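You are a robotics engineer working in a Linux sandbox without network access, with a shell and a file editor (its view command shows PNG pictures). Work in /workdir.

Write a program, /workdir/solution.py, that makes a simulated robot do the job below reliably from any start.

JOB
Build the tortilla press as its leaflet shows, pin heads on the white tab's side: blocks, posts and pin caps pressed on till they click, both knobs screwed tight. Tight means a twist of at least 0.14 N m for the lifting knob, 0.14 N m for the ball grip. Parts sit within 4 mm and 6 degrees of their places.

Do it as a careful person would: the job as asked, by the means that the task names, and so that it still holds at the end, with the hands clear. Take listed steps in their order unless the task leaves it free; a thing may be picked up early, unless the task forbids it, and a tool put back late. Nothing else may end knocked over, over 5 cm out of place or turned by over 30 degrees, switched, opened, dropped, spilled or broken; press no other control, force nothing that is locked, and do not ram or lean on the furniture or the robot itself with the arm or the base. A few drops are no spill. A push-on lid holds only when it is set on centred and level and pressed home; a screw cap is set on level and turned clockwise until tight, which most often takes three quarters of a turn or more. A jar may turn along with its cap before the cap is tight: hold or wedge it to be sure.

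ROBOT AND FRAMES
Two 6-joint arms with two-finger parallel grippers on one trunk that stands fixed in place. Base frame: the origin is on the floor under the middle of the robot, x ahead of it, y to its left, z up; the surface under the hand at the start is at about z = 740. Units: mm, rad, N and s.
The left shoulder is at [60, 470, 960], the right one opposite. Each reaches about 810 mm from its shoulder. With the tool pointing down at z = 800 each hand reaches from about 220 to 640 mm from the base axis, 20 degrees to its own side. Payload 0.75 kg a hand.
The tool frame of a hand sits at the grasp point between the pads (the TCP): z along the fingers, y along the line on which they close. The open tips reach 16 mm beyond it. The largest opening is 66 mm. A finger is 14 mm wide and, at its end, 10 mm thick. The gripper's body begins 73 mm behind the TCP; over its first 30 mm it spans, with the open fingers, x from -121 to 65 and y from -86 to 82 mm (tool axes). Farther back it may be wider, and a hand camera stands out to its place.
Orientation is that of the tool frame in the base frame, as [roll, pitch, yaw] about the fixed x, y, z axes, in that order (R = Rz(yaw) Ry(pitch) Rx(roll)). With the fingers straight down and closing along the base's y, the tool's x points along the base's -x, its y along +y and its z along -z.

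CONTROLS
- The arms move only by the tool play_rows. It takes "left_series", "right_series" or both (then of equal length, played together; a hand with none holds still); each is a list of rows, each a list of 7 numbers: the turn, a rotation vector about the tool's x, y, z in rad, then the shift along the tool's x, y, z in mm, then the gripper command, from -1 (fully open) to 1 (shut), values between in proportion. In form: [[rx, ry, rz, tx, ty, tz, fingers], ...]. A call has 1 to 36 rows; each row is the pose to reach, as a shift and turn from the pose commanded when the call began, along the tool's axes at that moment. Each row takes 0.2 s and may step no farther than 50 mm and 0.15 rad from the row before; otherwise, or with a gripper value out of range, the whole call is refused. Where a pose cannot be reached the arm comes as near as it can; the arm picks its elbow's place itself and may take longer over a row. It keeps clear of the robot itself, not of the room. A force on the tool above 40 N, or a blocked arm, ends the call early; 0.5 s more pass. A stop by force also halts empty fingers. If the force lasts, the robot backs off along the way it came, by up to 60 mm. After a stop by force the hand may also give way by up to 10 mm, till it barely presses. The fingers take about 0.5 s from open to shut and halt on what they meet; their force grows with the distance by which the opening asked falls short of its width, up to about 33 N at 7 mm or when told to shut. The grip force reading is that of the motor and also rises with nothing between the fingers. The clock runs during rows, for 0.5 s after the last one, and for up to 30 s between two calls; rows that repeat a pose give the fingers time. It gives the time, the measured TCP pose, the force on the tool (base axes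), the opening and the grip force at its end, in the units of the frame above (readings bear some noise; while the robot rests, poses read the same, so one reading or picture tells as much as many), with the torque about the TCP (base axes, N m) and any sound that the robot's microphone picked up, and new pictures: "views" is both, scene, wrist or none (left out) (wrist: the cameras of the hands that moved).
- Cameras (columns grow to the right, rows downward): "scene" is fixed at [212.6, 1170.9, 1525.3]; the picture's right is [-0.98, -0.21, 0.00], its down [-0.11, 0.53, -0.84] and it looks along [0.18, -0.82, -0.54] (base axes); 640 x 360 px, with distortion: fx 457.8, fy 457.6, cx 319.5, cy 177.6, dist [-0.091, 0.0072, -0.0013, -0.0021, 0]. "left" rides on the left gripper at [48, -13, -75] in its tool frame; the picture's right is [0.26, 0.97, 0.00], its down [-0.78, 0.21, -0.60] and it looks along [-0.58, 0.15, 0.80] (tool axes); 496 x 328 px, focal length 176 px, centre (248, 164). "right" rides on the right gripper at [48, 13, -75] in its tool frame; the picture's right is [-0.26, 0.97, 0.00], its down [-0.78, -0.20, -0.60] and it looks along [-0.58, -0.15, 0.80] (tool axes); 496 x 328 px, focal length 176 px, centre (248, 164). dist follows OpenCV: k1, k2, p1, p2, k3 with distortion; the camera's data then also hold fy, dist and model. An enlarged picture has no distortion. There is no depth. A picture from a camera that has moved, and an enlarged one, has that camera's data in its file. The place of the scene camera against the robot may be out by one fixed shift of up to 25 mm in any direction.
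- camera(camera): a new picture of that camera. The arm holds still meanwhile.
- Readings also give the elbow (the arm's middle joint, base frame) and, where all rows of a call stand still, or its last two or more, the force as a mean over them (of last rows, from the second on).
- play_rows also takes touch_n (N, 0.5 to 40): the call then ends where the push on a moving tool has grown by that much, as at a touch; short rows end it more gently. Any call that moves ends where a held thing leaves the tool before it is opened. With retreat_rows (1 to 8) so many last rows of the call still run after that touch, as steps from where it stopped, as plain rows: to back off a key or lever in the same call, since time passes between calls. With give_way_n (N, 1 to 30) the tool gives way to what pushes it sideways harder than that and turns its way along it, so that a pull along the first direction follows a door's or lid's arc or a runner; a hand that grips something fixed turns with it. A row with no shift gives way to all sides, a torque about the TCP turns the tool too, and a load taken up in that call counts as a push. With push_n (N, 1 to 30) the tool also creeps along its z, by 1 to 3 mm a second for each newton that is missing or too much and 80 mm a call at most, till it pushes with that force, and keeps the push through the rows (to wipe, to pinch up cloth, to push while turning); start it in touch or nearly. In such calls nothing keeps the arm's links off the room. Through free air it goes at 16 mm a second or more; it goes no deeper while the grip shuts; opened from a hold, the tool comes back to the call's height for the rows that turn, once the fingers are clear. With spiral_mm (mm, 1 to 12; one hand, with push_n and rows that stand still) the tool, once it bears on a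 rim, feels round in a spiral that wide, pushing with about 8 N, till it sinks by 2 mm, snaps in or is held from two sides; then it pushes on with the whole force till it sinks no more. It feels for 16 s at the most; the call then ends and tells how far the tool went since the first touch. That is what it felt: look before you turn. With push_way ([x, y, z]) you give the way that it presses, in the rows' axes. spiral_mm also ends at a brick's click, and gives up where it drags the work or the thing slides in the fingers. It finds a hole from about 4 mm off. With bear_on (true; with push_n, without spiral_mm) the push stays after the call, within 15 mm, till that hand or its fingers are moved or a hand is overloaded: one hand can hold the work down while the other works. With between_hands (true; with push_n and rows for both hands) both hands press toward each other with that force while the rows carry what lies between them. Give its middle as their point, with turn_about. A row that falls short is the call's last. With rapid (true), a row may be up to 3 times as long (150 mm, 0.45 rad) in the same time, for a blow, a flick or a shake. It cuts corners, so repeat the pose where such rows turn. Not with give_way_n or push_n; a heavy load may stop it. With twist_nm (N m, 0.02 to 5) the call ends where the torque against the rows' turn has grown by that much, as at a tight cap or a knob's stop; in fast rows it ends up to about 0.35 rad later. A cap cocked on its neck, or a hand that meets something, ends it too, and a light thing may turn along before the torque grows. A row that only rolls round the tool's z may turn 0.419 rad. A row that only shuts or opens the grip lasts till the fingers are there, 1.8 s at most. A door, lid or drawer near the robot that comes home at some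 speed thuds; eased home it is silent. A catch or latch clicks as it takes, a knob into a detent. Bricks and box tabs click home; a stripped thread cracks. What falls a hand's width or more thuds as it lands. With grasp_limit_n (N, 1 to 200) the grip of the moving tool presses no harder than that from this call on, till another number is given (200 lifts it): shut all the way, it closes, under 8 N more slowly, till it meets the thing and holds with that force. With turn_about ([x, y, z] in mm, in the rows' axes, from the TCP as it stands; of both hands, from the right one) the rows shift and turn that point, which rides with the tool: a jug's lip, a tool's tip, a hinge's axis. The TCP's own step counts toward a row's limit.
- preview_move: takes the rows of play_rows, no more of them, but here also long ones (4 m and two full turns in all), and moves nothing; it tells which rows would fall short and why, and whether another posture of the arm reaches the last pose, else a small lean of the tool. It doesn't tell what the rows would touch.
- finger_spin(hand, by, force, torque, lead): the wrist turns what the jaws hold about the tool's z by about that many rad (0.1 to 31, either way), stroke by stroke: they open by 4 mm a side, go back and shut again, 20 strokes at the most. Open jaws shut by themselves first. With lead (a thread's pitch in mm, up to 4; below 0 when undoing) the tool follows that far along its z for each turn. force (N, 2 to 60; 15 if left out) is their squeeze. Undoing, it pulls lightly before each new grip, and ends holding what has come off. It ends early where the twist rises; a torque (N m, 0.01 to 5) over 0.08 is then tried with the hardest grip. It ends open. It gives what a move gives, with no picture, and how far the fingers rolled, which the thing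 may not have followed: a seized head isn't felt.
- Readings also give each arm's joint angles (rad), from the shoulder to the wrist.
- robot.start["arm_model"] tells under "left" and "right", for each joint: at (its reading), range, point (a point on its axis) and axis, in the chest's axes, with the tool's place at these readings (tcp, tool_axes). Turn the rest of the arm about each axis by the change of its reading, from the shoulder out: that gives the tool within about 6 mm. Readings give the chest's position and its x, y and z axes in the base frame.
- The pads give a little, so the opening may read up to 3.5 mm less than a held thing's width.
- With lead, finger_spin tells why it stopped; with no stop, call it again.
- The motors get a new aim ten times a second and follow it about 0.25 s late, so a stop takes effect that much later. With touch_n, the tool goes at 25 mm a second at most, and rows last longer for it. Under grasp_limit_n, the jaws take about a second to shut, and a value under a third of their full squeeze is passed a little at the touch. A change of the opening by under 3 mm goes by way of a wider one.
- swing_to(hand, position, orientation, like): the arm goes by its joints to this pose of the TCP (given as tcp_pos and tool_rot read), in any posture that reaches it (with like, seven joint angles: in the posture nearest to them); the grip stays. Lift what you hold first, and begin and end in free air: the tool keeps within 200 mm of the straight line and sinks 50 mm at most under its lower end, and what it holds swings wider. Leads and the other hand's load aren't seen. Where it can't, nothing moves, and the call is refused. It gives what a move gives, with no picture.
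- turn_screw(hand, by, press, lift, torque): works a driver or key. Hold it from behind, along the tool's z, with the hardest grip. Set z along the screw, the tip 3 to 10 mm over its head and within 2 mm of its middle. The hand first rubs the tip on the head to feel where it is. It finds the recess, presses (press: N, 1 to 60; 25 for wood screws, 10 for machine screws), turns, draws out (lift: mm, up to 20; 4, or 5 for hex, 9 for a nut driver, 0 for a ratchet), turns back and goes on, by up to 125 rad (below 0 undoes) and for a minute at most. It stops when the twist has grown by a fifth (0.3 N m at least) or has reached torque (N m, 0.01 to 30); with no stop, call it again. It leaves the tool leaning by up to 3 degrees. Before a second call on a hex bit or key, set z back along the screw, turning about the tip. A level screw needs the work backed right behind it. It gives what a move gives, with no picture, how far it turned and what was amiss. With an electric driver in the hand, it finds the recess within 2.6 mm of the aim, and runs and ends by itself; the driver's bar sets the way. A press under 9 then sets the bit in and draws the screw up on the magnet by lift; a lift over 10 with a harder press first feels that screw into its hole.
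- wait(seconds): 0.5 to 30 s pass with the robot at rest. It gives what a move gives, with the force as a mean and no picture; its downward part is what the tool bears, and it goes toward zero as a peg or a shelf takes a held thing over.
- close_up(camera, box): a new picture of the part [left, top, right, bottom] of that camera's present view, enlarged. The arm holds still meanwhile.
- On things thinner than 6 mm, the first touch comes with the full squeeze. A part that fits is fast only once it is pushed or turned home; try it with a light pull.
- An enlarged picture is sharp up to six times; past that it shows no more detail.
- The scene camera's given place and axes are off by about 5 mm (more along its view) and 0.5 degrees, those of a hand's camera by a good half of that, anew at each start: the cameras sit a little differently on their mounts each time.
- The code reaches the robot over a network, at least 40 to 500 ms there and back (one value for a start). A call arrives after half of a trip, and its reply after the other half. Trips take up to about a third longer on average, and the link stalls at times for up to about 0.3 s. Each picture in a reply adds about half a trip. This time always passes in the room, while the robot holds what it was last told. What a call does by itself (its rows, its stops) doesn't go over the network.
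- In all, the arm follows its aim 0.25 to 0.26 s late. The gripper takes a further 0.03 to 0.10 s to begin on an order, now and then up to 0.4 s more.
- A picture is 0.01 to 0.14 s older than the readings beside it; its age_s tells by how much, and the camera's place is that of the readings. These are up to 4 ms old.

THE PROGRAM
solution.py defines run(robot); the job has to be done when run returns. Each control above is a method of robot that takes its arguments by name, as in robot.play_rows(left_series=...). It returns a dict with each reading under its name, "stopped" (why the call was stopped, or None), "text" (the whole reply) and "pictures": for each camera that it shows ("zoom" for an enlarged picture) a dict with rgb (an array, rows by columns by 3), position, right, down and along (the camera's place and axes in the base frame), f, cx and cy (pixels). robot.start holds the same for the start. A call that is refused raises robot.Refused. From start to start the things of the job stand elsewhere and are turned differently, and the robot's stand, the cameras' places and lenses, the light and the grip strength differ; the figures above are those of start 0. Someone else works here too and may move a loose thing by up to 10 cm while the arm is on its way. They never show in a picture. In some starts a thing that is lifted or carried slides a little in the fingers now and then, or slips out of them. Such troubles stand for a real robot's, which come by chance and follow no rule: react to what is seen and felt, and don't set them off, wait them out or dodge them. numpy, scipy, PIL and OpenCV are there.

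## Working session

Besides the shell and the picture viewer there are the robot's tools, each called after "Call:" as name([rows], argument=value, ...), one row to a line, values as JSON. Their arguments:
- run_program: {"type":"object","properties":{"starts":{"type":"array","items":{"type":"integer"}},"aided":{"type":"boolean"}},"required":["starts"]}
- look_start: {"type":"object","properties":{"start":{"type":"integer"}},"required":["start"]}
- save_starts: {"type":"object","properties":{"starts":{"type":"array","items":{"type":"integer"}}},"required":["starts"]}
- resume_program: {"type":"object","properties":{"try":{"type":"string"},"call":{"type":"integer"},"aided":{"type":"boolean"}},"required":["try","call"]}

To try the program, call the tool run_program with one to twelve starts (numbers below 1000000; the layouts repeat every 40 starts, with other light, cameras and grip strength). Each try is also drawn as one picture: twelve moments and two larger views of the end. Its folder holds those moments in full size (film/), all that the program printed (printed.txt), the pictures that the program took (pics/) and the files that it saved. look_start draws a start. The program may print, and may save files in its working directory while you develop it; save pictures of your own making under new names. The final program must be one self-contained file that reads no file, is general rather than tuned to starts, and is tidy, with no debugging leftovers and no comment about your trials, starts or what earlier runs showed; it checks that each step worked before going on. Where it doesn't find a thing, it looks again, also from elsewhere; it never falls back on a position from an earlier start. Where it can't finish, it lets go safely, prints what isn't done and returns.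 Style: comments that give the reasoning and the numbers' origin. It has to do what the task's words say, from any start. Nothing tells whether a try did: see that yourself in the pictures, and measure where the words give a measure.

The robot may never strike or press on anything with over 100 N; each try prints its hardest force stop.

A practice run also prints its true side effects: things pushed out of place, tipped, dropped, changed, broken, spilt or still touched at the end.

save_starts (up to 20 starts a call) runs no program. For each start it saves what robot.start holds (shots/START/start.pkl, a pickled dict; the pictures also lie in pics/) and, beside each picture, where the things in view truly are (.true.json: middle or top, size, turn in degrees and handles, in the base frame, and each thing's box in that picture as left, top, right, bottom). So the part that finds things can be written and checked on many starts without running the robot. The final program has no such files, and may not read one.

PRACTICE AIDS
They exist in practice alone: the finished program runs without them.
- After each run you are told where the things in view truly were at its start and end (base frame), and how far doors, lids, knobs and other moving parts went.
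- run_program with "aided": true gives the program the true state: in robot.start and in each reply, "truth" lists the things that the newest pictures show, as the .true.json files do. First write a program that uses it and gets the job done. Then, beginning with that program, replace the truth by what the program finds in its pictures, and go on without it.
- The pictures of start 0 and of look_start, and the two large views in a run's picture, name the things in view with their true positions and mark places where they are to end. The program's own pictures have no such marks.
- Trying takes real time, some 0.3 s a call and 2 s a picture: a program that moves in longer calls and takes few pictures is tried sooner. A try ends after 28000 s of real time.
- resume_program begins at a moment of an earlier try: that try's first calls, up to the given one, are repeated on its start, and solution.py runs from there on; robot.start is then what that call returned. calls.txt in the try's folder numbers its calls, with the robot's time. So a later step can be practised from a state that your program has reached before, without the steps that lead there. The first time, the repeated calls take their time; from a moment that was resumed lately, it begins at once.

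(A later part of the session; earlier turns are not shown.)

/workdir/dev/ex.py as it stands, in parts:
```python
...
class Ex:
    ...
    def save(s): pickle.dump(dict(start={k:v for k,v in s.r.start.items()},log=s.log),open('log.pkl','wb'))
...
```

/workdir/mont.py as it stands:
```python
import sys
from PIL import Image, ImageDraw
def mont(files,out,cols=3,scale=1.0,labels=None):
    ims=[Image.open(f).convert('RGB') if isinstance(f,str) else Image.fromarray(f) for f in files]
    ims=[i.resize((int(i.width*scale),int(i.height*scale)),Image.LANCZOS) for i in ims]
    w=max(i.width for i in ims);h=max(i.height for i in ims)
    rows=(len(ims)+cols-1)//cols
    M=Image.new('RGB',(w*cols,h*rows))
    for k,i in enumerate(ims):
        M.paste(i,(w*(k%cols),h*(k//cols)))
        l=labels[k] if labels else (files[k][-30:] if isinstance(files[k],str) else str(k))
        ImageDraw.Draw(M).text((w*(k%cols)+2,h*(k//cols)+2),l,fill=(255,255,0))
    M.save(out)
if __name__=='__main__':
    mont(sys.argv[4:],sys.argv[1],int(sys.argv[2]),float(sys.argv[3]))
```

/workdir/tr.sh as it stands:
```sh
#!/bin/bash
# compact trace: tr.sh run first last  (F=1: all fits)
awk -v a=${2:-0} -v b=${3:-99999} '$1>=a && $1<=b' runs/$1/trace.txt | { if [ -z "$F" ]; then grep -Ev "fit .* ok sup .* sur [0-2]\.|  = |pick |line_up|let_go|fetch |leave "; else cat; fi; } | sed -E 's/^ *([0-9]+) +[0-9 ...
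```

```bash
cd /workdir; cat src/f_world.py; grep -n "def draw" -A28 dev/harness.py | head -60
```

```text
# ----------------------------------------------------------------------------------------------
# The room: what is in the way, and what the cameras see of it
# ----------------------------------------------------------------------------------------------
FOREARM_SHAPE = Shape([box((-35, 35), (-35, 35), (-30, FOREARM))], margin=5)


def gap_between(shape, pose, others, enough):
    """The clearance between a shape and others, or enough."""
    points = apply(pose, shape.skin)
    low, high = points.min(0), points.max(0)
    for other, other_pose in others:
        middle = apply(other_pose, other.middle)
        if enough > 0 and np.linalg.norm(middle - middle.clip(low, high)) < other.reach + enough:
            enough = other.distance(apply(inv(other_pose), points), enough)
            enough = shape.distance(apply(inv(pose) @ other_pose, other.skin), enough)
    return enough


def nearest(shape, pose, others, enough):
    """The same, with the table among the others."""
    return gap_between(shape, pose, others, min(enough, (shape.skin @ pose[2, :3]).min() + pose[2, 3] - TABLE))


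def least_support(thing):
    """True fits have a support of 0.62 and more, false ones up to 0.57. A pin's long, bright shank
    shows its edges less well, but on the press only its ends are seen."""
    return 0.35 if thing.kind in PIN_LENGTH and thing.root.kind != "base" else 0.58


class World:
    def __init__(self, robot):
        self.link, self.belief, self.things = Link(robot), Belief(), []
        self.corner = np.full(2, np.inf)   # of the table, nearest and farthest right, once it has been seen
        self.arms = self.link.arms = [Arm(self.link, self.belief, self.corner, side, robot.start) for side in ("left", "right")]

    def other(self, arm):
        return self.arms[arm is self.arms[0]]

    def all(self, kind):
        return [thing for thing in self.things if thing.kind == kind]

    # Moving about
    def obstacles(self, arm=None, skip=()):
        found = [(thing.shape, thing.pose) for thing in self.things if thing not in skip and not (arm and thing is arm.load)]
        if arm:
            other = self.other(arm)
            posture = other.true_posture(other.q)
            found += [(hand(round(other.gap)), other.pose), (FOREARM_SHAPE, frame(posture.fore, posture.elbow))]
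        return found

    def tops(self, skip, margin):
        """A function that tells how high the things within a margin of points stand. Beyond the
        table's edges, and by the leaflet and the next kit, nothing can be put down."""
        image = np.full((330, 200), TABLE, np.float32)
        pieces = [apply(pose, piece.corners) for shape, pose in self.obstacles(skip=skip) for piece in shape.pieces]
        for corners in sorted(pieces, key=lambda corners: corners[:, 2].max()):
            outline = cv2.convexHull(np.round((corners[:, :2] - (100, -500)) / 4).astype(np.int32))
            cv2.fillConvexPoly(image, outline, float(corners[:, 2].max()))
        image = cv2.dilate(image, cv2.getStructuringElement(cv2.MORPH_ELLIPSE, (margin // 2 + 1,) * 2))

        def tops(points, edges=True):
            cells = np.round((points[..., :2] - (100, -500)) / 4).astype(int).clip(0, (199, 329))
            off = edges & ((points[..., :2] < self.corner + margin + 5) | (points[..., :2] > self.corner + (385, 755))).any(-1)
            return np.where(off, np.inf, image[cells[..., 1], cells[..., 0]])

        return tops

    def distances(self, things):
        """A function that tells how far points lie from these things, seen from above; negative inside."""
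        image = np.ones((660, 400), np.uint8)
        for thing in things:
            outline = cv2.convexHull(np.round((apply(thing.pose, thing.shape.corners)[:, :2] - (100, -500)) / 2).astype(np.int32))
            cv2.fillConvexPoly(image, outline, 0)
        image = 2 * (cv2.distanceTransform(image, cv2.DIST_L2, 5) - cv2.distanceTransform(1 - image, cv2.DIST_L2, 5)).clip(-99, 99)

        def distances(points):
            cells = np.round((points[..., :2] - (100, -500)) / 2).astype(int).clip(0, (399, 659))
            return image[cells[..., 1], cells[..., 0]]

        return distances

    def clearance(self, arm, tools, enough, skip=()):
        """How near the hand and its load come to anything in these poses, or enough."""
        if not arm.has_room(np.array(tools), 10).all():
            return 0.0
        obstacles = self.obstacles(arm, skip)
        for tool in tools:
            enough = nearest(hand(round(max(arm.gap, arm.opening))), tool, obstacles, enough)
            if arm.load:
                enough = nearest(arm.load.shape, tool @ arm.load.place.value, obstacles, enough)
        return enough

    def travel(self, arm, goal):
        """Up, across by the joints, and down; no higher than is needed to pass 20 mm clear of
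        everything, so that a part that slips has no long fall."""
        start = arm.pose
        lowest = min(start[2, 3], goal[2, 3])
        for height in np.arange(lowest, max(lowest + 1, TABLE + 300), 20):
            first, last = arm.raised(start, height), arm.raised(goal, height)
            a, b = arm.solve(first), arm.solve(last)
            coarse = [arm.pose_at(q) for q in np.linspace(a, b, 9)]
            steps = np.array([difference(*pair) for pair in zip(coarse, coarse[1:])]).reshape(8, 2, 3)
            count = int(8 * (np.linalg.norm(steps, axis=2) / [44, 0.135]).max()) + 1
            if self.clearance(arm, [arm.pose_at(q) for q in np.linspace(a, b, 2 * count + 1)], 20) >= 20:
                break
        path = [arm.q] + ([] if first is start else arm.line(first, 200, ease=False))
        path += list(np.linspace(a, b, count + 1)[1:])
        path += [] if last is goal else arm.line(goal, 200, ease=False, start=last)
        # Shorter steps at the end, so that the arm doesn't swing past the goal.
        arm.follow(path[1:-1] + [path[-2] + share * (path[-1] - path[-2]) for share in (0.6, 0.9, 1.0)])
        arm.take_stock()

    def park(self, arm):
        goal = frame(DOWN, (330, 440 * arm.sign, TABLE + 270))
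        if np.linalg.norm(arm.pose[:3, 3] - goal[:3, 3]) > 50:
            self.travel(arm, goal)

    # Seeing
    def blockers(self, arm, thing):
        back = inv(arm.eye)
        others = self.obstacles(arm, [thing])
        if arm.load not in (None, thing):
            others.append((arm.load.shape, arm.load.pose))
        return [(fingers(round(arm.gap)), inv(arm.mount.value))] + [(shape, back @ pose) for shape, pose in others]

    def expect(self, arm, thing):
        """Where a thing should show in the camera's frame, the rates, and how sure that is. Its edges
        show within 0.15 mm of where they are, or 0.5 mm on steel, and its distance within 0.6 %."""
        guess, rates = relative(arm.known_eye(), thing.known())
        blur, sight = 0.5 if thing.kind in PIN_LENGTH else 0.15, np.r_[inv(guess)[:3, 3] - thing.shape.middle, 0, 0, 0]
        own = spread_of(blur / 2, blur / thing.shape.reach / DEG) + 0.006 ** 2 * np.outer(sight, sight)
        return guess, rates, self.belief.spread(rates) + own

    def frame_up(self, arm, thing, start=None):
        """A picture of what can be seen of a thing."""
        guess, _, spread = self.expect(arm, thing)
        if start is not None:
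            guess, spread = inv(arm.eye) @ start, spread_of(1, 1)
        outline = Outline(arm.lens, thing.shape, guess, self.blockers(arm, thing), spacing=2)
        points = apply(arm.eye @ guess, outline.points if len(outline.points) > 3 else thing.shape.corners)
        return arm.shoot(points, 4 + 2.5 * np.sqrt(np.trace(spread[:3, :3]) / 2))

    def see(self, arm, thing, start=None):
        """Finds a thing near where it is expected, or near a start, and learns from it."""
        picture = self.frame_up(arm, thing, start)
        guess, rates, spread = self.expect(arm, thing)
        fitting = functools.partial(Fit, [picture], thing.shape, guess, spread, self.blockers(arm, thing))
        # Stronger edges nearby can draw a wide search off, most of all from the dark plate on the dark
        # base. So narrow searches are made too.
        starts = [guess]
        if thing.kind in HINGED and isinstance(thing.holder, Thing):
            starts = [guess @ swung(thing.kind, degrees) for degrees in np.arange(-4.5, 5, 1.5)]
        elif thing.kind == "ball" and thing is arm.load and arm.fitting:
            # Only its neck shows how it has rolled between the pads.
            starts += [guess @ shift(z=BALL) @ turn(tilt) @ shift(z=-BALL) for tilt in (*ring(9 * DEG, 6), *ring(18 * DEG, 9))]
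        fits = [fitting(start if start is None else inv(arm.eye) @ start)] + [fitting(pose, near=True) for pose in starts]
        fit = max(fits, key=lambda fit: fit.merit)
        found = fit.support >= least_support(thing) and fit.surprise < 5.5
        if found:
            self.belief.settle(rates, spread, own_difference(guess, fit.pose), fit.spread)
        return found

    def best_of(self, arm, thing, shape, picture, guesses, riders=(), unlikely=()):
        """Of several (pose in the room, spread) guesses for a thing, the one that fits best: its
        index and its fit. A few edges fit anywhere, so they count for less. Riders only hide it.
        A guess whose index is among the unlikely has to fit clearly better than the others."""
        back, blockers = inv(arm.eye), self.blockers(arm, thing)
        fits = [Fit([picture], shape, back @ pose, spread,
                    blockers + [(part.shape, back @ pose @ inv(thing.pose) @ part.pose) for part in riders])
                for pose, spread in guesses]
        for fit in fits:
            fit.support *= min(fit.count / 40, 1) * (fit.surprise < 5.5)
        return max(enumerate(fits), key=lambda entry: entry[1].merit * (0.88 if entry[0] in unlikely else 1))

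    def reverses(self, arm, thing):
        """But for its holes, a block or post looks the same end for end. If they show that it lies the
        other way round than was thought, this takes note and says so."""
        flip = shift(*2 * thing.shape.middle) @ turn(np.pi * X)
        guesses = [(pose, spread_of(0.5, 1)) for pose in (thing.pose, thing.pose @ flip)]
        flipped, _ = self.best_of(arm, thing, thing.shape, self.frame_up(arm, thing), guesses, unlikely=[1])
        if flipped:
            thing.place.follow(thing.place.value @ flip, carry(flip) @ thing.place.rates)
        return flipped

    def in_sight(self, arm, thing):
        """How many mm of a thing's edges the camera should see."""
        outline = Outline(arm.lens, thing.shape, self.expect(arm, thing)[0], self.blockers(arm, thing), most=2000)
        return np.sum(4 / outline.scale)

    def find_fingers(self, arm):
        """The fingertips in the picture tell how the camera sits on the hand."""
        shape = fingers(round(arm.gap))
        picture = arm.shoot(apply(arm.pose, [(0, side * (arm.gap / 2 + 8), 8) for side in (1, -1)]), 12)
        guess, rates = relative(arm.known_eye(), arm.known())
        spread = self.belief.spread(rates) + spread_of(0.3, 0.1)
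        fit = Fit([picture], shape, guess, spread)
        if fit.support > 0.6:
            self.belief.settle(rates, spread, own_difference(guess, fit.pose), fit.spread)
        return fit.support > 0.6

    def overlook(self, target, distance, arms, heading=0.0):
        """Brings a camera to where it has a point in the open band above the fingers, and gives its
        arm. If it can, it looks from the robot's side, or from so many degrees round from there."""
        views = []
        for arm, yaw, lean in itertools.product(arms, range(-180, 180, 20), (0, 10, 20, 32, 44, -12, -24)):
            R = rot((heading + yaw) * DEG * Z) @ DOWN @ rot(-lean * DEG * Y)
            sight = np.array([-np.sin(13 * DEG), 0, np.cos(13 * DEG)])
            tool = frame(R, target - R @ (arm.mount.value[:3, 3] + distance * sight))
            views.append((arm.effort(tool) + abs(yaw) / 60 + (lean / 30) ** 2, arm, tool))
        for cost, arm, tool in sorted(views, key=lambda view: view[0]):
            if np.isfinite(cost) and nearest(hand(OPEN), tool, self.obstacles(), 25) >= 25:
                self.park(self.other(arm))
                arm.opening = OPEN
                self.travel(arm, tool)
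                return arm
        return None
```

```bash
cd /workdir; cat src/c_vision.py; python3 -c "
from PIL import Image
im=Image.open('runs/039_start56/ov/0521_lever.jpg'); print(im.size)
w,h=im.size
im.crop((int(w*.2),int(h*.6),int(w*.6),h)).resize((900,595),Image.LANCZOS).save('v/a.png')"
```

```text
# ----------------------------------------------------------------------------------------------
# Fitting shapes to the edges in pictures
# ----------------------------------------------------------------------------------------------
# Brightness and two colour differences. The colours count double: shadows and wood grain are
# mostly steps in brightness, the outlines of the parts are steps in colour too.
OPPONENT = np.array([[0.33, 0.34, 0.33], [1.6, -1.6, 0.0], [0.8, 0.8, -1.6]], np.float32)

# The materials as Gaussians over (log R/G, log G/B, log G), with the table's own colour moved to
# TABLE_TINT: name, mean, standard deviations, correlations (first with second, first with third,
# second with third).
TABLE_TINT = np.array([0.19, 0.28])
MATERIALS = [
    ("table", (0.19, 0.28, 5.08), (0.03, 0.05, 0.25), (0.6, -0.4, -0.3)),
    ("dark", (0.34, 0.21, 4.3), (0.08, 0.11, 0.35), (0.85, 0.0, 0.0)),
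    ("oak", (0.39, 0.50, 4.65), (0.08, 0.12, 0.35), (0.7, -0.4, -0.3)),
    ("white", (0.04, 0.03, 5.3), (0.04, 0.05, 0.25), (0.5, 0.0, 0.0)),
    ("grey", (0.03, -0.02, 4.6), (0.08, 0.10, 0.4), (0.7, 0.0, 0.0)),
    ("black", (0.03, -0.02, 3.5), (0.11, 0.13, 0.4), (0.6, 0.0, 0.0)),
    ("green", (-0.55, 0.42, 4.4), (0.22, 0.14, 0.4), (-0.5, 0.0, 0.0)),
    ("red", (1.05, 0.05, 3.9), (0.25, 0.10, 0.4), (0.3, -0.5, 0.0)),
]
# What each kind of piece may look like.
LOOKS = {"dark": ("dark",), "oak": ("oak",), "dowel": ("table", "oak"), "white": ("white", "grey"),
         "steel": ("white", "grey", "black"), "black": ("black", "grey"), "green": ("green",),
         "red": ("red",), "wood": ("dark", "oak"), "table": ("table",)}


def log_colours(rgb):
    logs = np.log(np.asarray(rgb, np.float32) + 6)
    return np.stack([logs[..., 0] - logs[..., 1], logs[..., 1] - logs[..., 2], logs[..., 1]], -1)


def table_tint(rgb):
    """The colour cast of a camera, from the table's colour in a wide picture (mean shift)."""
    values, mode = log_colours(rgb[::3, ::3]).reshape(-1, 3), np.r_[TABLE_TINT, 5.1]
    for width in (1.6, 1.2, 1.0, 1.0, 1.0):
        weights = np.exp(-0.5 * (((values - mode) / (width * np.array([0.05, 0.08, 0.3]))) ** 2).sum(1))
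        mode = weights @ values / (weights.sum() + 1e-9)
    return mode[:2] - TABLE_TINT


class Picture:
    def __init__(self, data, tint=(0.0, 0.0)):
        self.rgb = np.asarray(data["rgb"], np.uint8)
        self.height, self.width = self.rgb.shape[:2]
        self.f, self.centre = data["f"], np.array([data["cx"], data["cy"]]) - 0.5
        self.read = frame(square(np.array([data["right"], data["down"], data["along"]]).T),
                          data["position"])
        smooth = cv2.GaussianBlur(self.rgb.astype(np.float32), (0, 0), 0.6)
        self.colours = smooth @ OPPONENT.T
        self.logs = log_colours(smooth) - np.float32([*tint, 0])
        self.steps, self.odds = None, None

    def looks(self, kind):
        """For each pixel the chance that it shows this kind of piece."""
        if self.odds is None:
            odds = {}
            for name, mean, deviations, (ab, ac, bc) in MATERIALS:
                cover = np.outer(deviations, deviations) * [[1, ab, ac], [ab, 1, bc], [ac, bc, 1]]
                whiten = np.linalg.inv(np.linalg.cholesky(cover)).astype(np.float32)
                far = (((self.logs - np.float32(mean)) @ whiten.T) ** 2) @ np.ones(3, np.float32)
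                # Student's t with 9 degrees of freedom: shadows and glare lie far out.
                odds[name] = odds.get(name, 0) + np.linalg.det(whiten) / (1 + far / 9) ** 6
            total = sum(odds.values()) + np.float32(0.02)
            self.odds = {look: sum(odds[name] for name in names) / total for look, names in LOOKS.items()}
        return self.odds[kind]

    def project(self, points):
        return self.f * points[..., :2] / np.maximum(points[..., 2:], 1.0) + self.centre

    def rays(self, pixels):
        flat = (np.asarray(pixels, float) - self.centre) / self.f
        return np.concatenate([flat, np.ones_like(flat[..., :1])], -1)

    def inside(self, pixels, margin=0):
        return ((pixels >= margin) & (pixels <= np.array([self.width, self.height]) - 1 - margin)).all(-1)

    def sample(self, image, pixels):
        flat = pixels.reshape(len(pixels), -1, 2).astype(np.float32)
        values = cv2.remap(image, flat, None, cv2.INTER_LINEAR, borderMode=cv2.BORDER_REPLICATE)
        return values.reshape(pixels.shape[:-1] + image.shape[2:])

    def step_maps(self):
        """For 8 directions: how strong a step across that direction each pixel shows (0 to 1)."""
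        if self.steps is None:
            smooth = cv2.GaussianBlur(self.colours, (0, 0), 0.7)
            level = cv2.GaussianBlur(smooth[..., 0], (0, 0), 2.0)[..., None] + 20
            du = cv2.Sobel(smooth, cv2.CV_32F, 1, 0, scale=1 / 8) / level
            dv = cv2.Sobel(smooth, cv2.CV_32F, 0, 1, scale=1 / 8) / level
            uu, uv, vv = (du * du).sum(-1), (du * dv).sum(-1), (dv * dv).sum(-1)
            self.steps = np.zeros((8,) + uu.shape, np.float32)
            for k in range(8):
                c, s = np.cos(k * np.pi / 8), np.sin(k * np.pi / 8)
                across = c * c * uu + 2 * c * s * uv + s * s * vv
                along = uu + vv - across
                strength = np.sqrt(np.maximum(across - 4 * along, 0))
                self.steps[k] = cv2.dilate(strength / (strength + 0.04), np.ones((3, 3)))
        return self.steps

    def find_steps(self, pixels, normals, kinds, span):
        """The four best steps within span pixels across each point: offsets, appeal and strengths.
        On an outline, a step appeals in full only where the piece's colour ends at it."""
        offsets = np.arange(-span - 2, span + 3)
        tangents = normals[:, ::-1] * [1, -1]
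        grid = (pixels[:, None, None] + offsets[:, None, None] * normals[:, None, None]
                + np.array([-1.5, 0, 1.5])[:, None] * tangents[:, None, None])
        profile = self.sample(self.colours, grid).mean(2)
        slope = np.linalg.norm(profile[:, 2:] - profile[:, :-2], axis=-1) / 2
        before, peak, after = slope[:, :-2], slope[:, 1:-1], slope[:, 2:]
        level = (profile[:, :-4, 0] + profile[:, 4:, 0]) / 2 + 20
        strength = np.where((peak > before) & (peak >= after), peak / level, 0)
        at = offsets[2:-2] + np.clip((after - before) / (2 * (2 * peak - before - after) + 1e-6), -0.5, 0.5)
        strength = strength ** 2 / (strength ** 2 + 0.035 ** 2)
        appeal = strength.copy()
        for kind in set(kinds) - {""}:
            which = kinds == kind
            own = self.sample(self.looks(kind), grid[which]).mean(2)
            appeal[which] *= 0.2 + 0.8 * np.clip(1.5 * (own[:, :-4] - own[:, 4:]), 0, 1)
            strength[which] *= 0.6 + 0.4 * np.clip(2 * own[:, :-4], 0, 1)
        best = np.argsort(-appeal, 1)[:, :4]
        return [np.take_along_axis(values, best, 1) for values in (at, appeal, strength)]


class Outline:
    """Points along the visible edges of a shape in one picture."""

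    def __init__(self, picture, shape, pose, blockers=(), spacing=4.0, most=400):
        """pose and the blockers' poses are given in the camera's frame."""
        eye = inv(pose)[:3, 3]
        starts, ends, out, piece = shape.edges(eye)
        a, b = apply(pose, starts), apply(pose, ends)
        length = np.linalg.norm(picture.project(a) - picture.project(b), axis=1)
        length = np.minimum(length, 3 * picture.width) * (np.maximum(a[:, 2], b[:, 2]) > 20)
        total = np.r_[0, np.cumsum(length)]
        along = np.arange(spacing / 2, total[-1], spacing)
        edge = np.searchsorted(total, along, "right") - 1
        share = (along - total[edge]) / length[edge]
        points = starts[edge] + share[:, None] * (ends - starts)[edge]
        seen = apply(pose, points)
        keep = np.flatnonzero((seen[:, 2] > 20) & picture.inside(picture.project(seen), 4)
                              & (points[:, 2] > shape.true_from))
        keep = keep[~shape.hides(points[keep], eye, piece[edge[keep]])]
        for other, other_pose in blockers:
            back = inv(other_pose)
            keep = keep[~other.hides(apply(back, seen[keep]), back[:3, 3])]
        self.in_view = len(keep) / max(len(along), 1)
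        if len(keep) > most:
            spacing *= len(keep) / most
            keep = keep[np.linspace(0, len(keep) - 1, most).astype(int)]
        edge = edge[keep]
        self.scale = picture.f / seen[keep, 2]
        # Neighbouring points err alike: 32 pixels or 12 mm of an edge are worth one reading.
        self.worth = spacing / np.maximum(32, 12 * self.scale)
        self.picture, self.points, self.piece = picture, points[keep], piece[edge]
        self.ways, self.out = unit(ends - starts)[edge], out[edge]
        self.pixels = picture.project(seen[keep])
        tangents = unit(picture.project(apply(pose, self.points + 0.1 * self.ways)) - self.pixels)
        self.normals = tangents[:, ::-1] * [1, -1]
        outward = picture.project(apply(pose, self.points + 0.1 * self.out)) - self.pixels
        self.normals *= np.where(np.sum(outward * self.normals, 1) < 0, -1, 1)[:, None]
        self.outer = self.out.any(1)
        self.kinds = np.where(self.outer, np.array([p.colour or "" for p in shape.pieces])[self.piece], "")

    def best_shift(self, reach):
        """The shift in pixels, up to reach, that lays the outline best on the picture's steps."""
        maps = self.picture.step_maps()
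        bins = np.round(np.arctan2(self.normals[:, 1], self.normals[:, 0]) / (np.pi / 8)).astype(int) % 8
        rim, size = reach + 4, 2 * reach + 1
        padded = np.pad(maps, ((0, 0), (rim, rim), (rim, rim)), constant_values=0.2)
        own = {kind: np.pad(self.picture.looks(kind), rim, mode="edge") for kind in set(self.kinds) - {""}}

        def window(image, pixel):
            u, v = np.round(pixel).astype(int) + 4
            return image[v:v + size, u:u + size]

        score = np.zeros((size, size), np.float32)
        for k, pixel, normal, kind in zip(bins, self.pixels, self.normals, self.kinds):
            if kind:
                ends = window(own[kind], pixel - 3 * normal) - window(own[kind], pixel + 3 * normal)
                score += window(padded[k], pixel) * (0.2 + 0.8 * np.maximum(ends, 0))
            else:
                score += 0.4 * window(padded[k], pixel)
        score = cv2.GaussianBlur(score, (0, 0), 1.0)
        v, u = np.mgrid[-reach:reach + 1, -reach:reach + 1]
        best = np.argmax(score * (1 - 0.15 * (u * u + v * v) / reach ** 2))
        return np.array([u.flat[best], v.flat[best]], float)

    def rates(self, pose):
        """Pixels that each point moves in u and v for a shift and turn of the shape in its own axes."""
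        seen = apply(pose, self.points)
        slope = np.zeros((len(seen), 2, 3))
        slope[:, 0, 0] = slope[:, 1, 1] = 1
        slope[:, :, 2] = -seen[:, :2] / seen[:, 2:]
        slope = (slope * (self.picture.f / seen[:, 2])[:, None, None]) @ pose[:3, :3]
        return np.concatenate([slope, np.cross(self.points[:, None], slope)], 2)


def nudged(pose, step):
    return pose @ frame(rot(step[3:]), step[:3])


def own_difference(A, B):
    D = inv(A) @ B
    return np.r_[D[:3, 3], rotvec(D)]


class Fit:
    """The pose of a shape in the camera's frame, from pictures taken at one place.

    spread is the covariance of the guess, as a shift and turn in the shape's own axes.
    The search begins at start, if that is given, and stays within a few pixels of it if near is set.
    support is the share of the visible outline that found its edge, details the same without the
    shape's main piece."""

    def __init__(self, pictures, shape, guess, spread, blockers=(), start=None, near=False):
        self.pose = guess if start is None else start
        self.support, self.details, self.count, self.spread = 0.0, 0.0, 0, spread
        weight = np.linalg.inv(spread)
        widest = sorted(pictures, key=lambda picture: picture.f)[:1]
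        if start is None:
            self.slide(widest[0], shape, spread, blockers)
        for used, span, widths in ((widest, 20, (12, 8, 5)), (pictures, 9, (4, 2.5, 1.5)),
                                   (pictures, 4, (1.5, 1.0, 0.8)))[near:]:
            self.outlines = [Outline(picture, shape, self.pose, blockers) for picture in used]
            self.outlines = [outline for outline in self.outlines if len(outline.points)]
            self.count = sum(len(outline.points) for outline in self.outlines)
            if self.count < 8:
                self.support = 0.0
                continue
            found = [o.picture.find_steps(o.pixels, o.normals, o.kinds, span) for o in self.outlines]
            offsets, appeal, strengths = (np.vstack(column) for column in zip(*found))
            rates = np.vstack([np.einsum("nk,nkj->nj", o.normals, o.rates(self.pose)) for o in self.outlines])
            trust = np.concatenate([np.where(o.outer, 1.0, 0.5) * o.worth for o in self.outlines])
            scale = np.concatenate([o.scale for o in self.outlines])
            prior, step = own_difference(guess, self.pose), np.zeros(6)
            for width in np.repeat(widths, 3):
                # The shapes themselves are good to about 0.1 mm.
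                error = np.hypot(0.5 * width, 0.1 * scale)
                misses = (offsets - (rates @ step)[:, None]) / error[:, None]
                odds = appeal * np.exp(-0.5 * (misses / 2) ** 2)
                shares = odds / (odds.sum(1, keepdims=True) + 0.1)
                worth = trust / error ** 2
                information = (rates.T * (shares.sum(1) * worth)) @ rates + weight
                step = np.linalg.solve(information, rates.T @ ((shares * offsets).sum(1) * worth) - weight @ prior)
            self.pose, self.spread = nudged(self.pose, step), np.linalg.inv(information)
            self.hits = (strengths * np.exp(-0.5 * (misses / 3) ** 2)).max(1)
            self.support = float(np.average(self.hits, weights=trust))
            minor = np.concatenate([o.piece != 0 for o in self.outlines])
            self.details = self.hits[minor].sum() / (minor.sum() + 2)
        off = own_difference(guess, self.pose)
        self.surprise = float(np.sqrt(off @ weight @ off))

    @property
    def merit(self):
        """A crease can pass for an outline, so of two fits that are nearly as good the likelier wins."""
        return self.support * (1 + self.details / 2) * np.exp(-self.surprise ** 2 / 200) * (self.surprise < 5.5)

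    def slide(self, picture, shape, spread, blockers):
        """A first, wide search: the outline slides over the picture as a whole."""
        outline = Outline(picture, shape, self.pose, blockers, most=200)
        if len(outline.points) < 8:
            return
        rates = outline.rates(self.pose).mean(0)
        pixel_spread = rates @ spread @ rates.T
        reach = int(np.clip(3 * np.sqrt(np.linalg.eigvalsh(pixel_spread)[-1]), 4, 90))
        gain = spread @ rates.T @ np.linalg.inv(pixel_spread + 0.01 * np.eye(2))
        self.pose = nudged(self.pose, gain @ outline.best_shift(reach))


def carry(T):
    """Takes a small shift and turn of one frame to that of a frame which stands at T in it."""
    R, p = T[:3, :3], T[:3, 3]
    A = np.zeros((6, 6))
    A[:3, :3] = A[3:, 3:] = R.T
    A[:3, 3:] = R.T @ np.cross(np.eye(3), p).T
    return A


def carried(spread, T):
    return carry(T) @ spread @ carry(T).T


def spread_of(shifts, degrees):
    return np.diag(np.r_[np.ones(3) * shifts, np.ones(3) * degrees * DEG] ** 2)
(496, 328)
```

View /workdir/v/a.png

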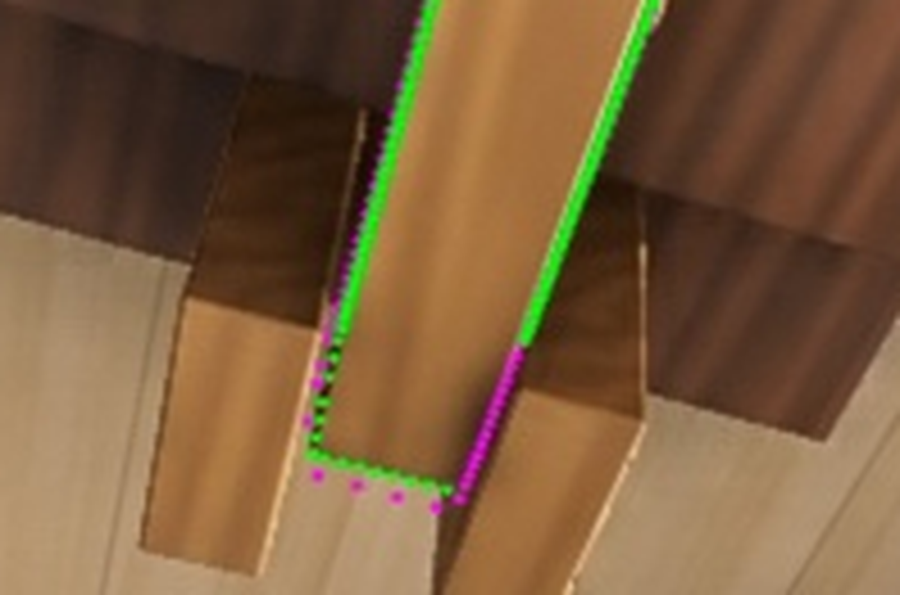

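```bash
cd /workdir; cat runs/039_start92/printed.txt | cut -c1-250 | tail -30; W=200 ./tr.sh 039_start92 760 900 | cut -c1-170 | head -150
```

```text
lay the plate on: the plate has slid in the fingers
lay the lever between the posts: the lever can't be seen in the fingers
screw the ball grip tight: something is in the hand's way
screw the ball grip tight: something is in the hand's way
screw the ball grip tight: something is in the hand's way
screw the ball grip tight: the arm was stopped: stopped in row 6 (right hand): the force on the tool passed its limit at 45 N (the readings are from after the stop); the commanded pose is now the measured one
screw the ball grip tight: the arm was stopped: stopped in row 3 (right hand): the force on the tool passed its limit at 40 N (the readings are from after the stop); the commanded pose is now the measured one
screw the ball grip tight: the arm was stopped: stopped in row 10 (right hand): the force on the tool passed its limit at 40 N (the readings are from after the stop) (hand on the other arm); the commanded pose is now the measured one
screw the ball grip tight: something is in the hand's way
screw the ball grip tight: something is in the hand's way
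Not done: screw the ball grip tight; make sure of the blocks and posts; set plate and lever straight
calls 942 clock 1454.5 real 1231 cpu 109
760 glide right [396.9 -52.5 874.7] left [2.2 -1.9 -0.3] F [0.1 1.1 -5.5] 
760 #### step cap
760 straighten plate 3.50
760 straighten lever 4.50
760 slide_press (Capping Placing)
760 slide base8 (Capping Placing)
760 plan cap22 6.3 right width 16 1.0/24 > 0.2/24 [283.9 -114.7 748] False cpu 0.8
760 plan cap22 6.3 right width 16 1.0/24 > 0.2/24 [283.9 -114.7 748] False cpu 0.8
760 grasp cap22 Hold
760 travel left [330 440 1010]
761 travel right [451.2 -220.6 826.5]
765 close_in right [451.4 -220.5 790.5] None 1.5/0.7/0.4 [0.5 1.5 -0.7] F [0.9 2.2 3.2]
769 close_in right [451.3 -220.4 790.7] None 1.2/-0.6/0.3 1.5/0.2/0.1 0.7/-0.6/0.2 [0.6 -0.5 0.6] F [-1.9 -1.8 2.6]
770 glide right [451.3 -220.4 771.7] left [0.3 1.5 -0.4] F [2.4 2 3.4] 
771 fingers right 0 gap 14.9
772 glide right [451 -222.4 801.3] left [1.9 2.3 1.6] F [3.5 2.2 -7] 
773 set_down right [283.9 -114.7 748]
773 travel right [290.1 -116.7 786.4]
776 close_in right [290.2 -116.8 769.2] None 1.7/1.4/0.3 [1.1 -1.3 -1.4] F [-0.3 2.2 2.4]
777 glide right [290.2 -116.8 760.2] left [1.2 -0.8 -1.4] F [0.7 1.8 7.3] 
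778 fingers right 26.9 gap 26.7
779 glide right [288.9 -116 816.7] left [2.2 2.6 2.2] F [1.8 3 -5.1] 
780 plan cap22 4.4 left width 16 0.8/23 > 0.3/24 [416 275.5 748] False cpu 0.8
780 grasp cap22 Hold
780 travel right [330 -440 1010]
781 travel left [288.8 -117.5 816.9]
784 close_in left [289.1 -116.7 780.4] None 1.8/0.9/0.3 [-1.8 -0.1 -0.9] F [-1.4 4.4 1.3]
786 close_in left [289.2 -116.6 780.4] None 0.2/0.5/0.3 [-0.1 0.2 -0.5] F [-2.6 7.4 1]
787 glide left [289.2 -116.6 761.4] left [0.6 -1.2 0.9] F [-1.7 5.4 2.7] 
788 fingers left 0 gap 14.6
789 glide left [289.5 -116.7 791.1] left [1.5 -2.3 2.9] F [3.8 -8.4 -4.5] 
790 set_down left [416 275.5 748]
790 travel left [416 281.9 784.9]
794 close_in left [415.9 282.2 767.8] None 3.1/-1.1/0.5 0.5/-0.7/0.5 [-0.5 -0.2 0.7] F [1.7 -0.6 3.2]
795 glide left [415.9 282.2 758.8] left [1.3 -1.7 -0.9] F [-5.8 4.6 8.1] 
796 fingers left 26.6 gap 26.5
797 glide left [414.6 283.8 814.6] left [2.3 -1.6 2.5] F [0.6 -2.1 -6.2] 
798 plan cap22 0.5 left width 16 0.1/13 > 0.2/12 [402.3 134.4 773.8] cpu 0.1
798 grasp cap22 Hold
798 travel left [413.9 290.8 816.5]
801 close_in left [414.2 291 780.3] None 1.0/-0.8/0.3 [-0.8 0.5 0.8] F [-1.2 0.4 1.4]
803 close_in left [414 291 780.2] None 1.0/1.2/0.2 [-1 0 -1.2] F [2.1 0 2.1]
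804 glide left [414 291 761.2] left [1.2 -0.6 1.9] F [-0.5 -0.9 3.7] 
805 fingers left 0 gap 14.7
806 glide left [413.4 291.7 789.2] left [1.1 -0.9 0.1] F [6.1 -1.8 -5.5] 
807 travel left [430.7 133.5 810.1]
811 close_in left [430.1 134 784.3] None 0.5/-0.9/0.3 [0.9 0.1 0.5] F [11.6 -9.8 -4.5]
813 reach Hold base8 [0 1 0] alone=False
813 travel right [286.8 135.9 816.3]
816 close_in right [286.9 135.8 786.2] None 2.2/-0.8/0.1 [-0.9 -1.3 -1.7] F [-4.9 -13.9 2.6]
818 close_in right [288.1 135.8 786.2] None 1.1/1.1/0.3 [1 -1.1 -0.3] F [-3 -8.5 2.4]
819 glide right [296.6 135.4 786.2] left [-0.3 0.7 2.1] F [-5.8 -12.9 1.6] 
819 enter Fitting 5 (1.60 1.60)
821 close_in left [425.3 134.2 783.9] None 1.5/-0.8/0.1 0.8/-0.4/0.1 [0.4 0.6 -0.4] F [11 -8.6 -5.1]
822 glide left [417.3 134.5 783.9] left [-3.1 -1.2 -0.7] F [11 -8 -3.2] miss [-1.3 -0.6 4.6] turn [0.2 -0.3 -0]
823 glide left [416.3 134.5 783.9] left [-3.9 -1.4 -0.6] F [12.5 -9.1 -3.7] miss [-1.5 -0.5 4.4] turn [0.3 -0.3 -0]
826 glide left [427.1 134.1 783.6] left [1.5 2.7 -1.8] F [-9.2 7.1 1.8] miss [2.9 -1.8 10.1] turn [-0.1 -0.4 -0.2]
832 close_in left [425.1 133.7 783.5] None 1.4/0.3/0.4 1.4/-0.6/0.2 0.9/0.2/0.3 1.1/1.1/0.5 [-1.1 -1 -0.2] F [10.1 -9.1 -3.9]
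833 glide left [417.1 134 783.5] left [-2.6 -2.1 -1.6] F [11.4 -9.2 -3.8] miss [-1.6 -1.6 4] turn [0.1 -0.4 -0.4]
834 glide left [416.1 134 783.5] left [-2.7 -3 -2] F [11.5 -8.9 -3.8] miss [-2.4 -1.9 3.1] turn [0.2 -0.4 -0.4]
836 pinch Fitting right function 5
837 both [('left',array([5.54,-2.68,-3.41]),array([416.6,136.5,786.3])),('right',array([-1.58,2.92,-1.77]),array([291.7,137.7,783.4]))] miss [-1.4 -3 0.9] turn [0.4 -0.3 
838 both [('left',array([5.84,-1.74,-3.21]),array([416.1,136.8,786.8])),('right',array([1.41,14.97,-1.16]),array([291.6,137.6,782.8]))] miss [-1.7 -3.6 0.4] turn [0.2 -0.
839 both [('left',array([8.1 ,-2.5 ,-3.38]),array([416.6,137.5,786.7])),('right',array([-9.41,-8.79,-1.93]),array([292.1,136.6,785.6]))] miss [-2.4 -3.5 0.8] turn [0.2 -0
840 both [('left',array([13.67,-5.22,-3.1]),array([416.5,138.3,787.2])),('right',array([-9.36,-0.47,-0.32]),array([293.3,137.9,786]))] miss [-3.2 -4.1 0.7] turn [0.1 -0.5
841 > play_rows {} heard: pop
841 both [('left',array([17.46,-5.33,-2.3]),array([416.4,139 ,786.7])),('right',array([-14.12,-8.21,0.82]),array([293.8,139.1,786.6]))] miss [-3.9 -3.6 0.5] turn [0 -0.6 
842 > play_rows {} right hand out of reach,approached as far as the arm can: row 3 (row 3: the arm would meet the other arm; short by 4.0 mm and 0.0 rad)
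842 both [('left',array([20.1,-5.4,-1.8]),array([416 ,139.5,787])),('right',array([-15.4,-5.4,0.6]),array([293.9,139.4,787.5]))] miss [-4.4 -3.9 0] turn [-0.2 -0.7 -0]
843 > play_rows {} right hand out of reach,approached as far as the arm can: row 1 (row 1: the arm would meet the other arm; short by 9.0 mm and 0.017 rad)
843 both [('left',array([12.7,0.9,-2.4]),array([415.8,139.7,787.1])),('right',array([-15.1,-3.8,0.4]),array([293.9,139.5,787.5]))] miss [-4.6 -4 -0.2] turn [-0.2 -0.6 -0]
844 > play_rows {} right hand out of reach,approached as far as the arm can: row 1 (row 1: the arm would meet the other arm; short by 12.0 mm and 0.017 rad)
844 both [('left',array([13.2,0.5,-0.5]),array([415.4,140 ,787.6])),('right',array([-14.4,-3.6,0.5]),array([293.8,139.6,787.5]))] miss [-4.9 -4.5 -0.5] turn [-0.4 -0.7 0.
845 both [('left',array([2.75,0.9 ,0.61]),array([415.6,141.6,788.8])),('right',array([-6.33,-9.92,0.61]),array([291.7,140.8,788.3]))] miss [-6.1 -6 -0.6] turn [-1.4 -1.9 
846 fingers left 20.7 gap 20.6
847 > play_rows {} right hand out of reach,approached as far as the arm can: row 2 (row 2: the arm would meet the robot's body; short by 4.0 mm and 0.0 rad)
847 glide right [284.7 136 786.2] left [43.1 -20 -0.6] F [7.1 17 1] 
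848 > play_rows {} right hand out of reach,approached as far as the arm can: row 1 (row 1: the arm would meet the robot's body; short by 25.0 mm and 0.035 rad)
848 glide right [241.6 156 836.8] left [-0.1 0.1 50] F [6.6 10.7 0.7] 
849 glide left [412.1 139.7 837.7] left [-15.5 -6.3 -6.5] F [0.7 -0.2 -5.4] 
849 press_again 
849 review 
849 overlook [359.2 45.11 787.66] 240 (left right)
849 travel right [330 -440 1010]
850 > play_rows {} right hand out of reach,approached as far as the arm can: row 1 (row 1: the arm would meet the robot's body; short by 8.0 mm and 0.0 rad)
850 travel left [349.9 56.7 951.9]
854 reviewed plate hole [-0.2 0.9] tail [-0.2 0.9] lever hole [-0.8 -0.3] tail [-0.8 1.7] base [359.8 44.8] -92.3
854 reach Hold base8 [-0 -0 -1]
854 travel left [330 440 1010]
855 travel right [337 -46.3 884.4]
856 > play_rows {} right hand out of reach,approached as far as the arm can: row 1 (row 1: the arm would meet the robot's body; short by 45.0 mm and 0.087 rad)
858 > play_rows {} right hand out of reach,approached as far as the arm can: row 1 (row 1: the arm would meet the robot's body; short by 17.0 mm and 0.122 rad)
859 > play_rows {} right hand out of reach,approached as far as the arm can: row 6 (row 6: the arm would meet the robot's body; short by 3.0 mm and 0.0 rad)
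860 !! Trouble("something is in the hand's way") 
860 !! Trouble("something is in the hand's way") 
860 recover 
860 withdraw left
860 withdraw right
861 > play_rows {} right hand out of reach,approached as far as the arm can: row 5 (row 5: joint 2 at its end (1 is at the shoulder); short by 16.0 mm and 0.087 rad)
861 glide right [216.4 150.8 864.4] left [-74.8 -51.9 30.5] F [-3.2 -17.4 1.7] 
861 search fallen=True
861 review 
861 overlook [359.78 44.17 787.66] 240 (left right)
861 travel right [330 -440 1010]
862 > play_rows {} right hand out of reach,approached as far as the arm can: row 1 (row 1: joint 2 at its end (1 is at the shoulder); short by 10.0 mm and 0.052 rad)
862 travel left [350.5 55.8 951.8]
866 reviewed plate hole [-0.2 0.9] tail [-0.2 0.8] lever hole [-0.7 -0.5] tail [-0.7 1.4] base [360.7 44.5] -92.3
866 press_again 
866 review 
866 overlook [360.72 44.48 787.66] 240 (left right)
866 travel right [330 -440 1010]
867 > play_rows {} right hand out of reach,approached as far as the arm can: row 1 (row 1: joint 2 at its end (1 is at the shoulder); short by 45.0 mm and 0.052 rad)
868 > play_rows {} right hand out of reach,approached as far as the arm can: row 1 (row 1: joint 2 at its end (1 is at the shoulder); short by 18.0 mm and 0.017 rad)
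868 travel left [351.5 56.1 951.9]
872 reviewed plate hole [-0.1 0.7] tail [-0.1 0.8] lever hole [-0.6 -0.7] tail [-0.6 1.2] base [360.8 44.8] -92.3
872 reach Hold base8 [-0 -0 -1]
872 travel left [330 440 1010]
873 travel right [338 -46.4 884.4]
874 > play_rows {} right hand out of reach,approached as far as the arm can: row 1 (row 1: joint 2 at its end (1 is at the shoulder); short by 48.0 mm and 0.052 rad)
876 > play_rows {} right hand out of reach,approached as far as the arm can: row 6 (row 6: joint 2 at its end (1 is at the shoulder); short by 6.0 mm and 0.0 rad)
878 !! Trouble("something is in the hand's way") 
878 !! Trouble("something is in the hand's way") 
878 recover 
878 withdraw left
878 withdraw right
879 > play_rows {} right hand out of reach,approached as far as the arm can: row 2 (row 2: joint 2 at its end (1 is at the shoulder); short by 18.0 mm and 0.087 rad)
879 glide right [263.6 195.9 854.4] left [-28.7 -9.5 46.8] F [-5 -19.2 3.4] 
879 search fallen=True
879 review 
879 overlook [360.69 44.8 787.66] 240 (left right)
879 travel right [330 -440 1010]
880 > play_rows {} right hand out of reach,approached as far as the arm can: row 1 (row 1: joint 2 at its end (1 is at the shoulder); short by 17.0 mm and 0.07 rad)
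880 travel left [351.5 56.4 951.9]
884 reviewed plate hole [-0.1 0.7] tail [-0.1 1] lever hole [-0.7 -0.6] tail [-0.7 1.2] base [360.8 44.7] -92.3
884 press_again 
884 review 
884 overlook [360.8 44.73 787.66] 240 (left right)
884 travel right [330 -440 1010]
885 > play_rows {} right hand out of reach,approached as far as the arm can: row 1 (row 1: joint 2 at its end (1 is at the shoulder); short by 48.0 mm and 0.052 rad)
886 > play_rows {} right hand out of reach,approached as far as the arm can: row 1 (row 1: joint 2 at its end (1 is at the shoulder); short by 12.0 mm and 0.017 rad)
886 travel left [351.6 56.3 951.9]
890 reviewed plate hole [-0 0.6] tail [-0 1] lever hole [-0.6 -0.6] tail [-0.6 1.2] base [360.9 44.7] -92.4
890 reach Hold base8 [-0 -0 -1]
890 travel left [330 440 1010]
891 travel right [338.1 -46.4 884.4]
892 > play_rows {} right hand out of reach,approached as far as the arm can: row 1 (row 1: joint 2 at its end (1 is at the shoulder); short by 45.0 mm and 0.052 rad)
894 > play_rows {} right hand out of reach,approached as far as the arm can: row 5 (row 5: joint 2 at its end (1 is at the shoulder); short by 6.0 mm and 0.0 rad)
896 > play_rows {} right hand out of reach,approached as far as the arm can: row 1 (row 1: the arm would meet the robot's body; short by 14.0 mm and 0.017 rad)
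896 !! Trouble("something is in the hand's way") 
896 !! Trouble("something is in the hand's way") 
```

```bash
cd /workdir; R=runs/039_start92/ov; ls $R | awk -F_ '$1>=806 && $1<=856' | tr '\n' ' '; F=1 W=200 ./tr.sh 039_start92 806 836 | grep fit; python3 mont.py v/a.png 2 1.0 $(ls $R/* | awk -F/ '{split($NF,a,"_"); if (a[1]>=812 && a[1]<=853) print}' | head -12)
```

```text
0807_cap.jpg 0809_base.jpg 0810_cap.jpg 0812_base.jpg 0813_cap.jpg 0815_base.jpg 0817_base.jpg 0824_base.jpg 0825_cap.jpg 0827_base.jpg 0828_cap.jpg 0835_base.jpg 0836_cap.jpg 0852_base.jpg 0853_plate.jpg 0854_lever.jpg 807 fit cap ok sup 0.79 sur 1.0 det 0.82 n 105 d [-0.3 0.3 0.3] [1.9 0.2 0.1]
809 fit base ok sup 0.95 sur 1.4 det 0.92 n 184 d [-0.5 -0 0.4] [0.1 -0.2 0.2]
810 fit cap ok sup 0.89 sur 1.4 det 0.89 n 107 d [0.1 -1.4 -0.2] [-1.3 -0.2 -0]
812 fit base ok sup 0.92 sur 1.0 det 0.90 n 216 d [-0.3 -0.1 0.1] [-0.1 -0.1 0]
813 fit cap ok sup 0.87 sur 0.9 det 0.82 n 106 d [0.1 -0.8 -0.1] [-0.8 -0.2 0]
815 fit base ok sup 0.91 sur 2.4 det 0.83 n 373 d [0.8 2.1 -0.2] [0.5 -0.2 -0.1]
817 fit base ok sup 0.90 sur 1.4 det 0.47 n 331 d [0.1 1.2 -0.5] [0.1 -0 0]
824 fit base ok sup 0.90 sur 0.8 det 0.84 n 194 d [-0.1 -0.2 0.6] [-0.1 -0.1 0]
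825 fit cap ok sup 0.87 sur 0.7 det 0.90 n 78 d [0.1 -0.6 -0.2] [-0.2 0.1 -0]
827 fit base ok sup 0.95 sur 0.7 det 0.91 n 210 d [-0 0.2 0.3] [-0.1 -0.1 0]
828 fit cap ok sup 0.90 sur 0.2 det 0.83 n 105 d [0 -0.1 -0] [0.1 -0 0]
835 fit base ok sup 0.90 sur 0.5 det 0.83 n 191 d [-0.2 -0 -0.2] [-0 -0 0.1]
836 fit cap ok sup 0.84 sur 0.7 det 0.83 n 78 d [0.1 -0.4 -0.2] [0.7 0.1 -0]
```

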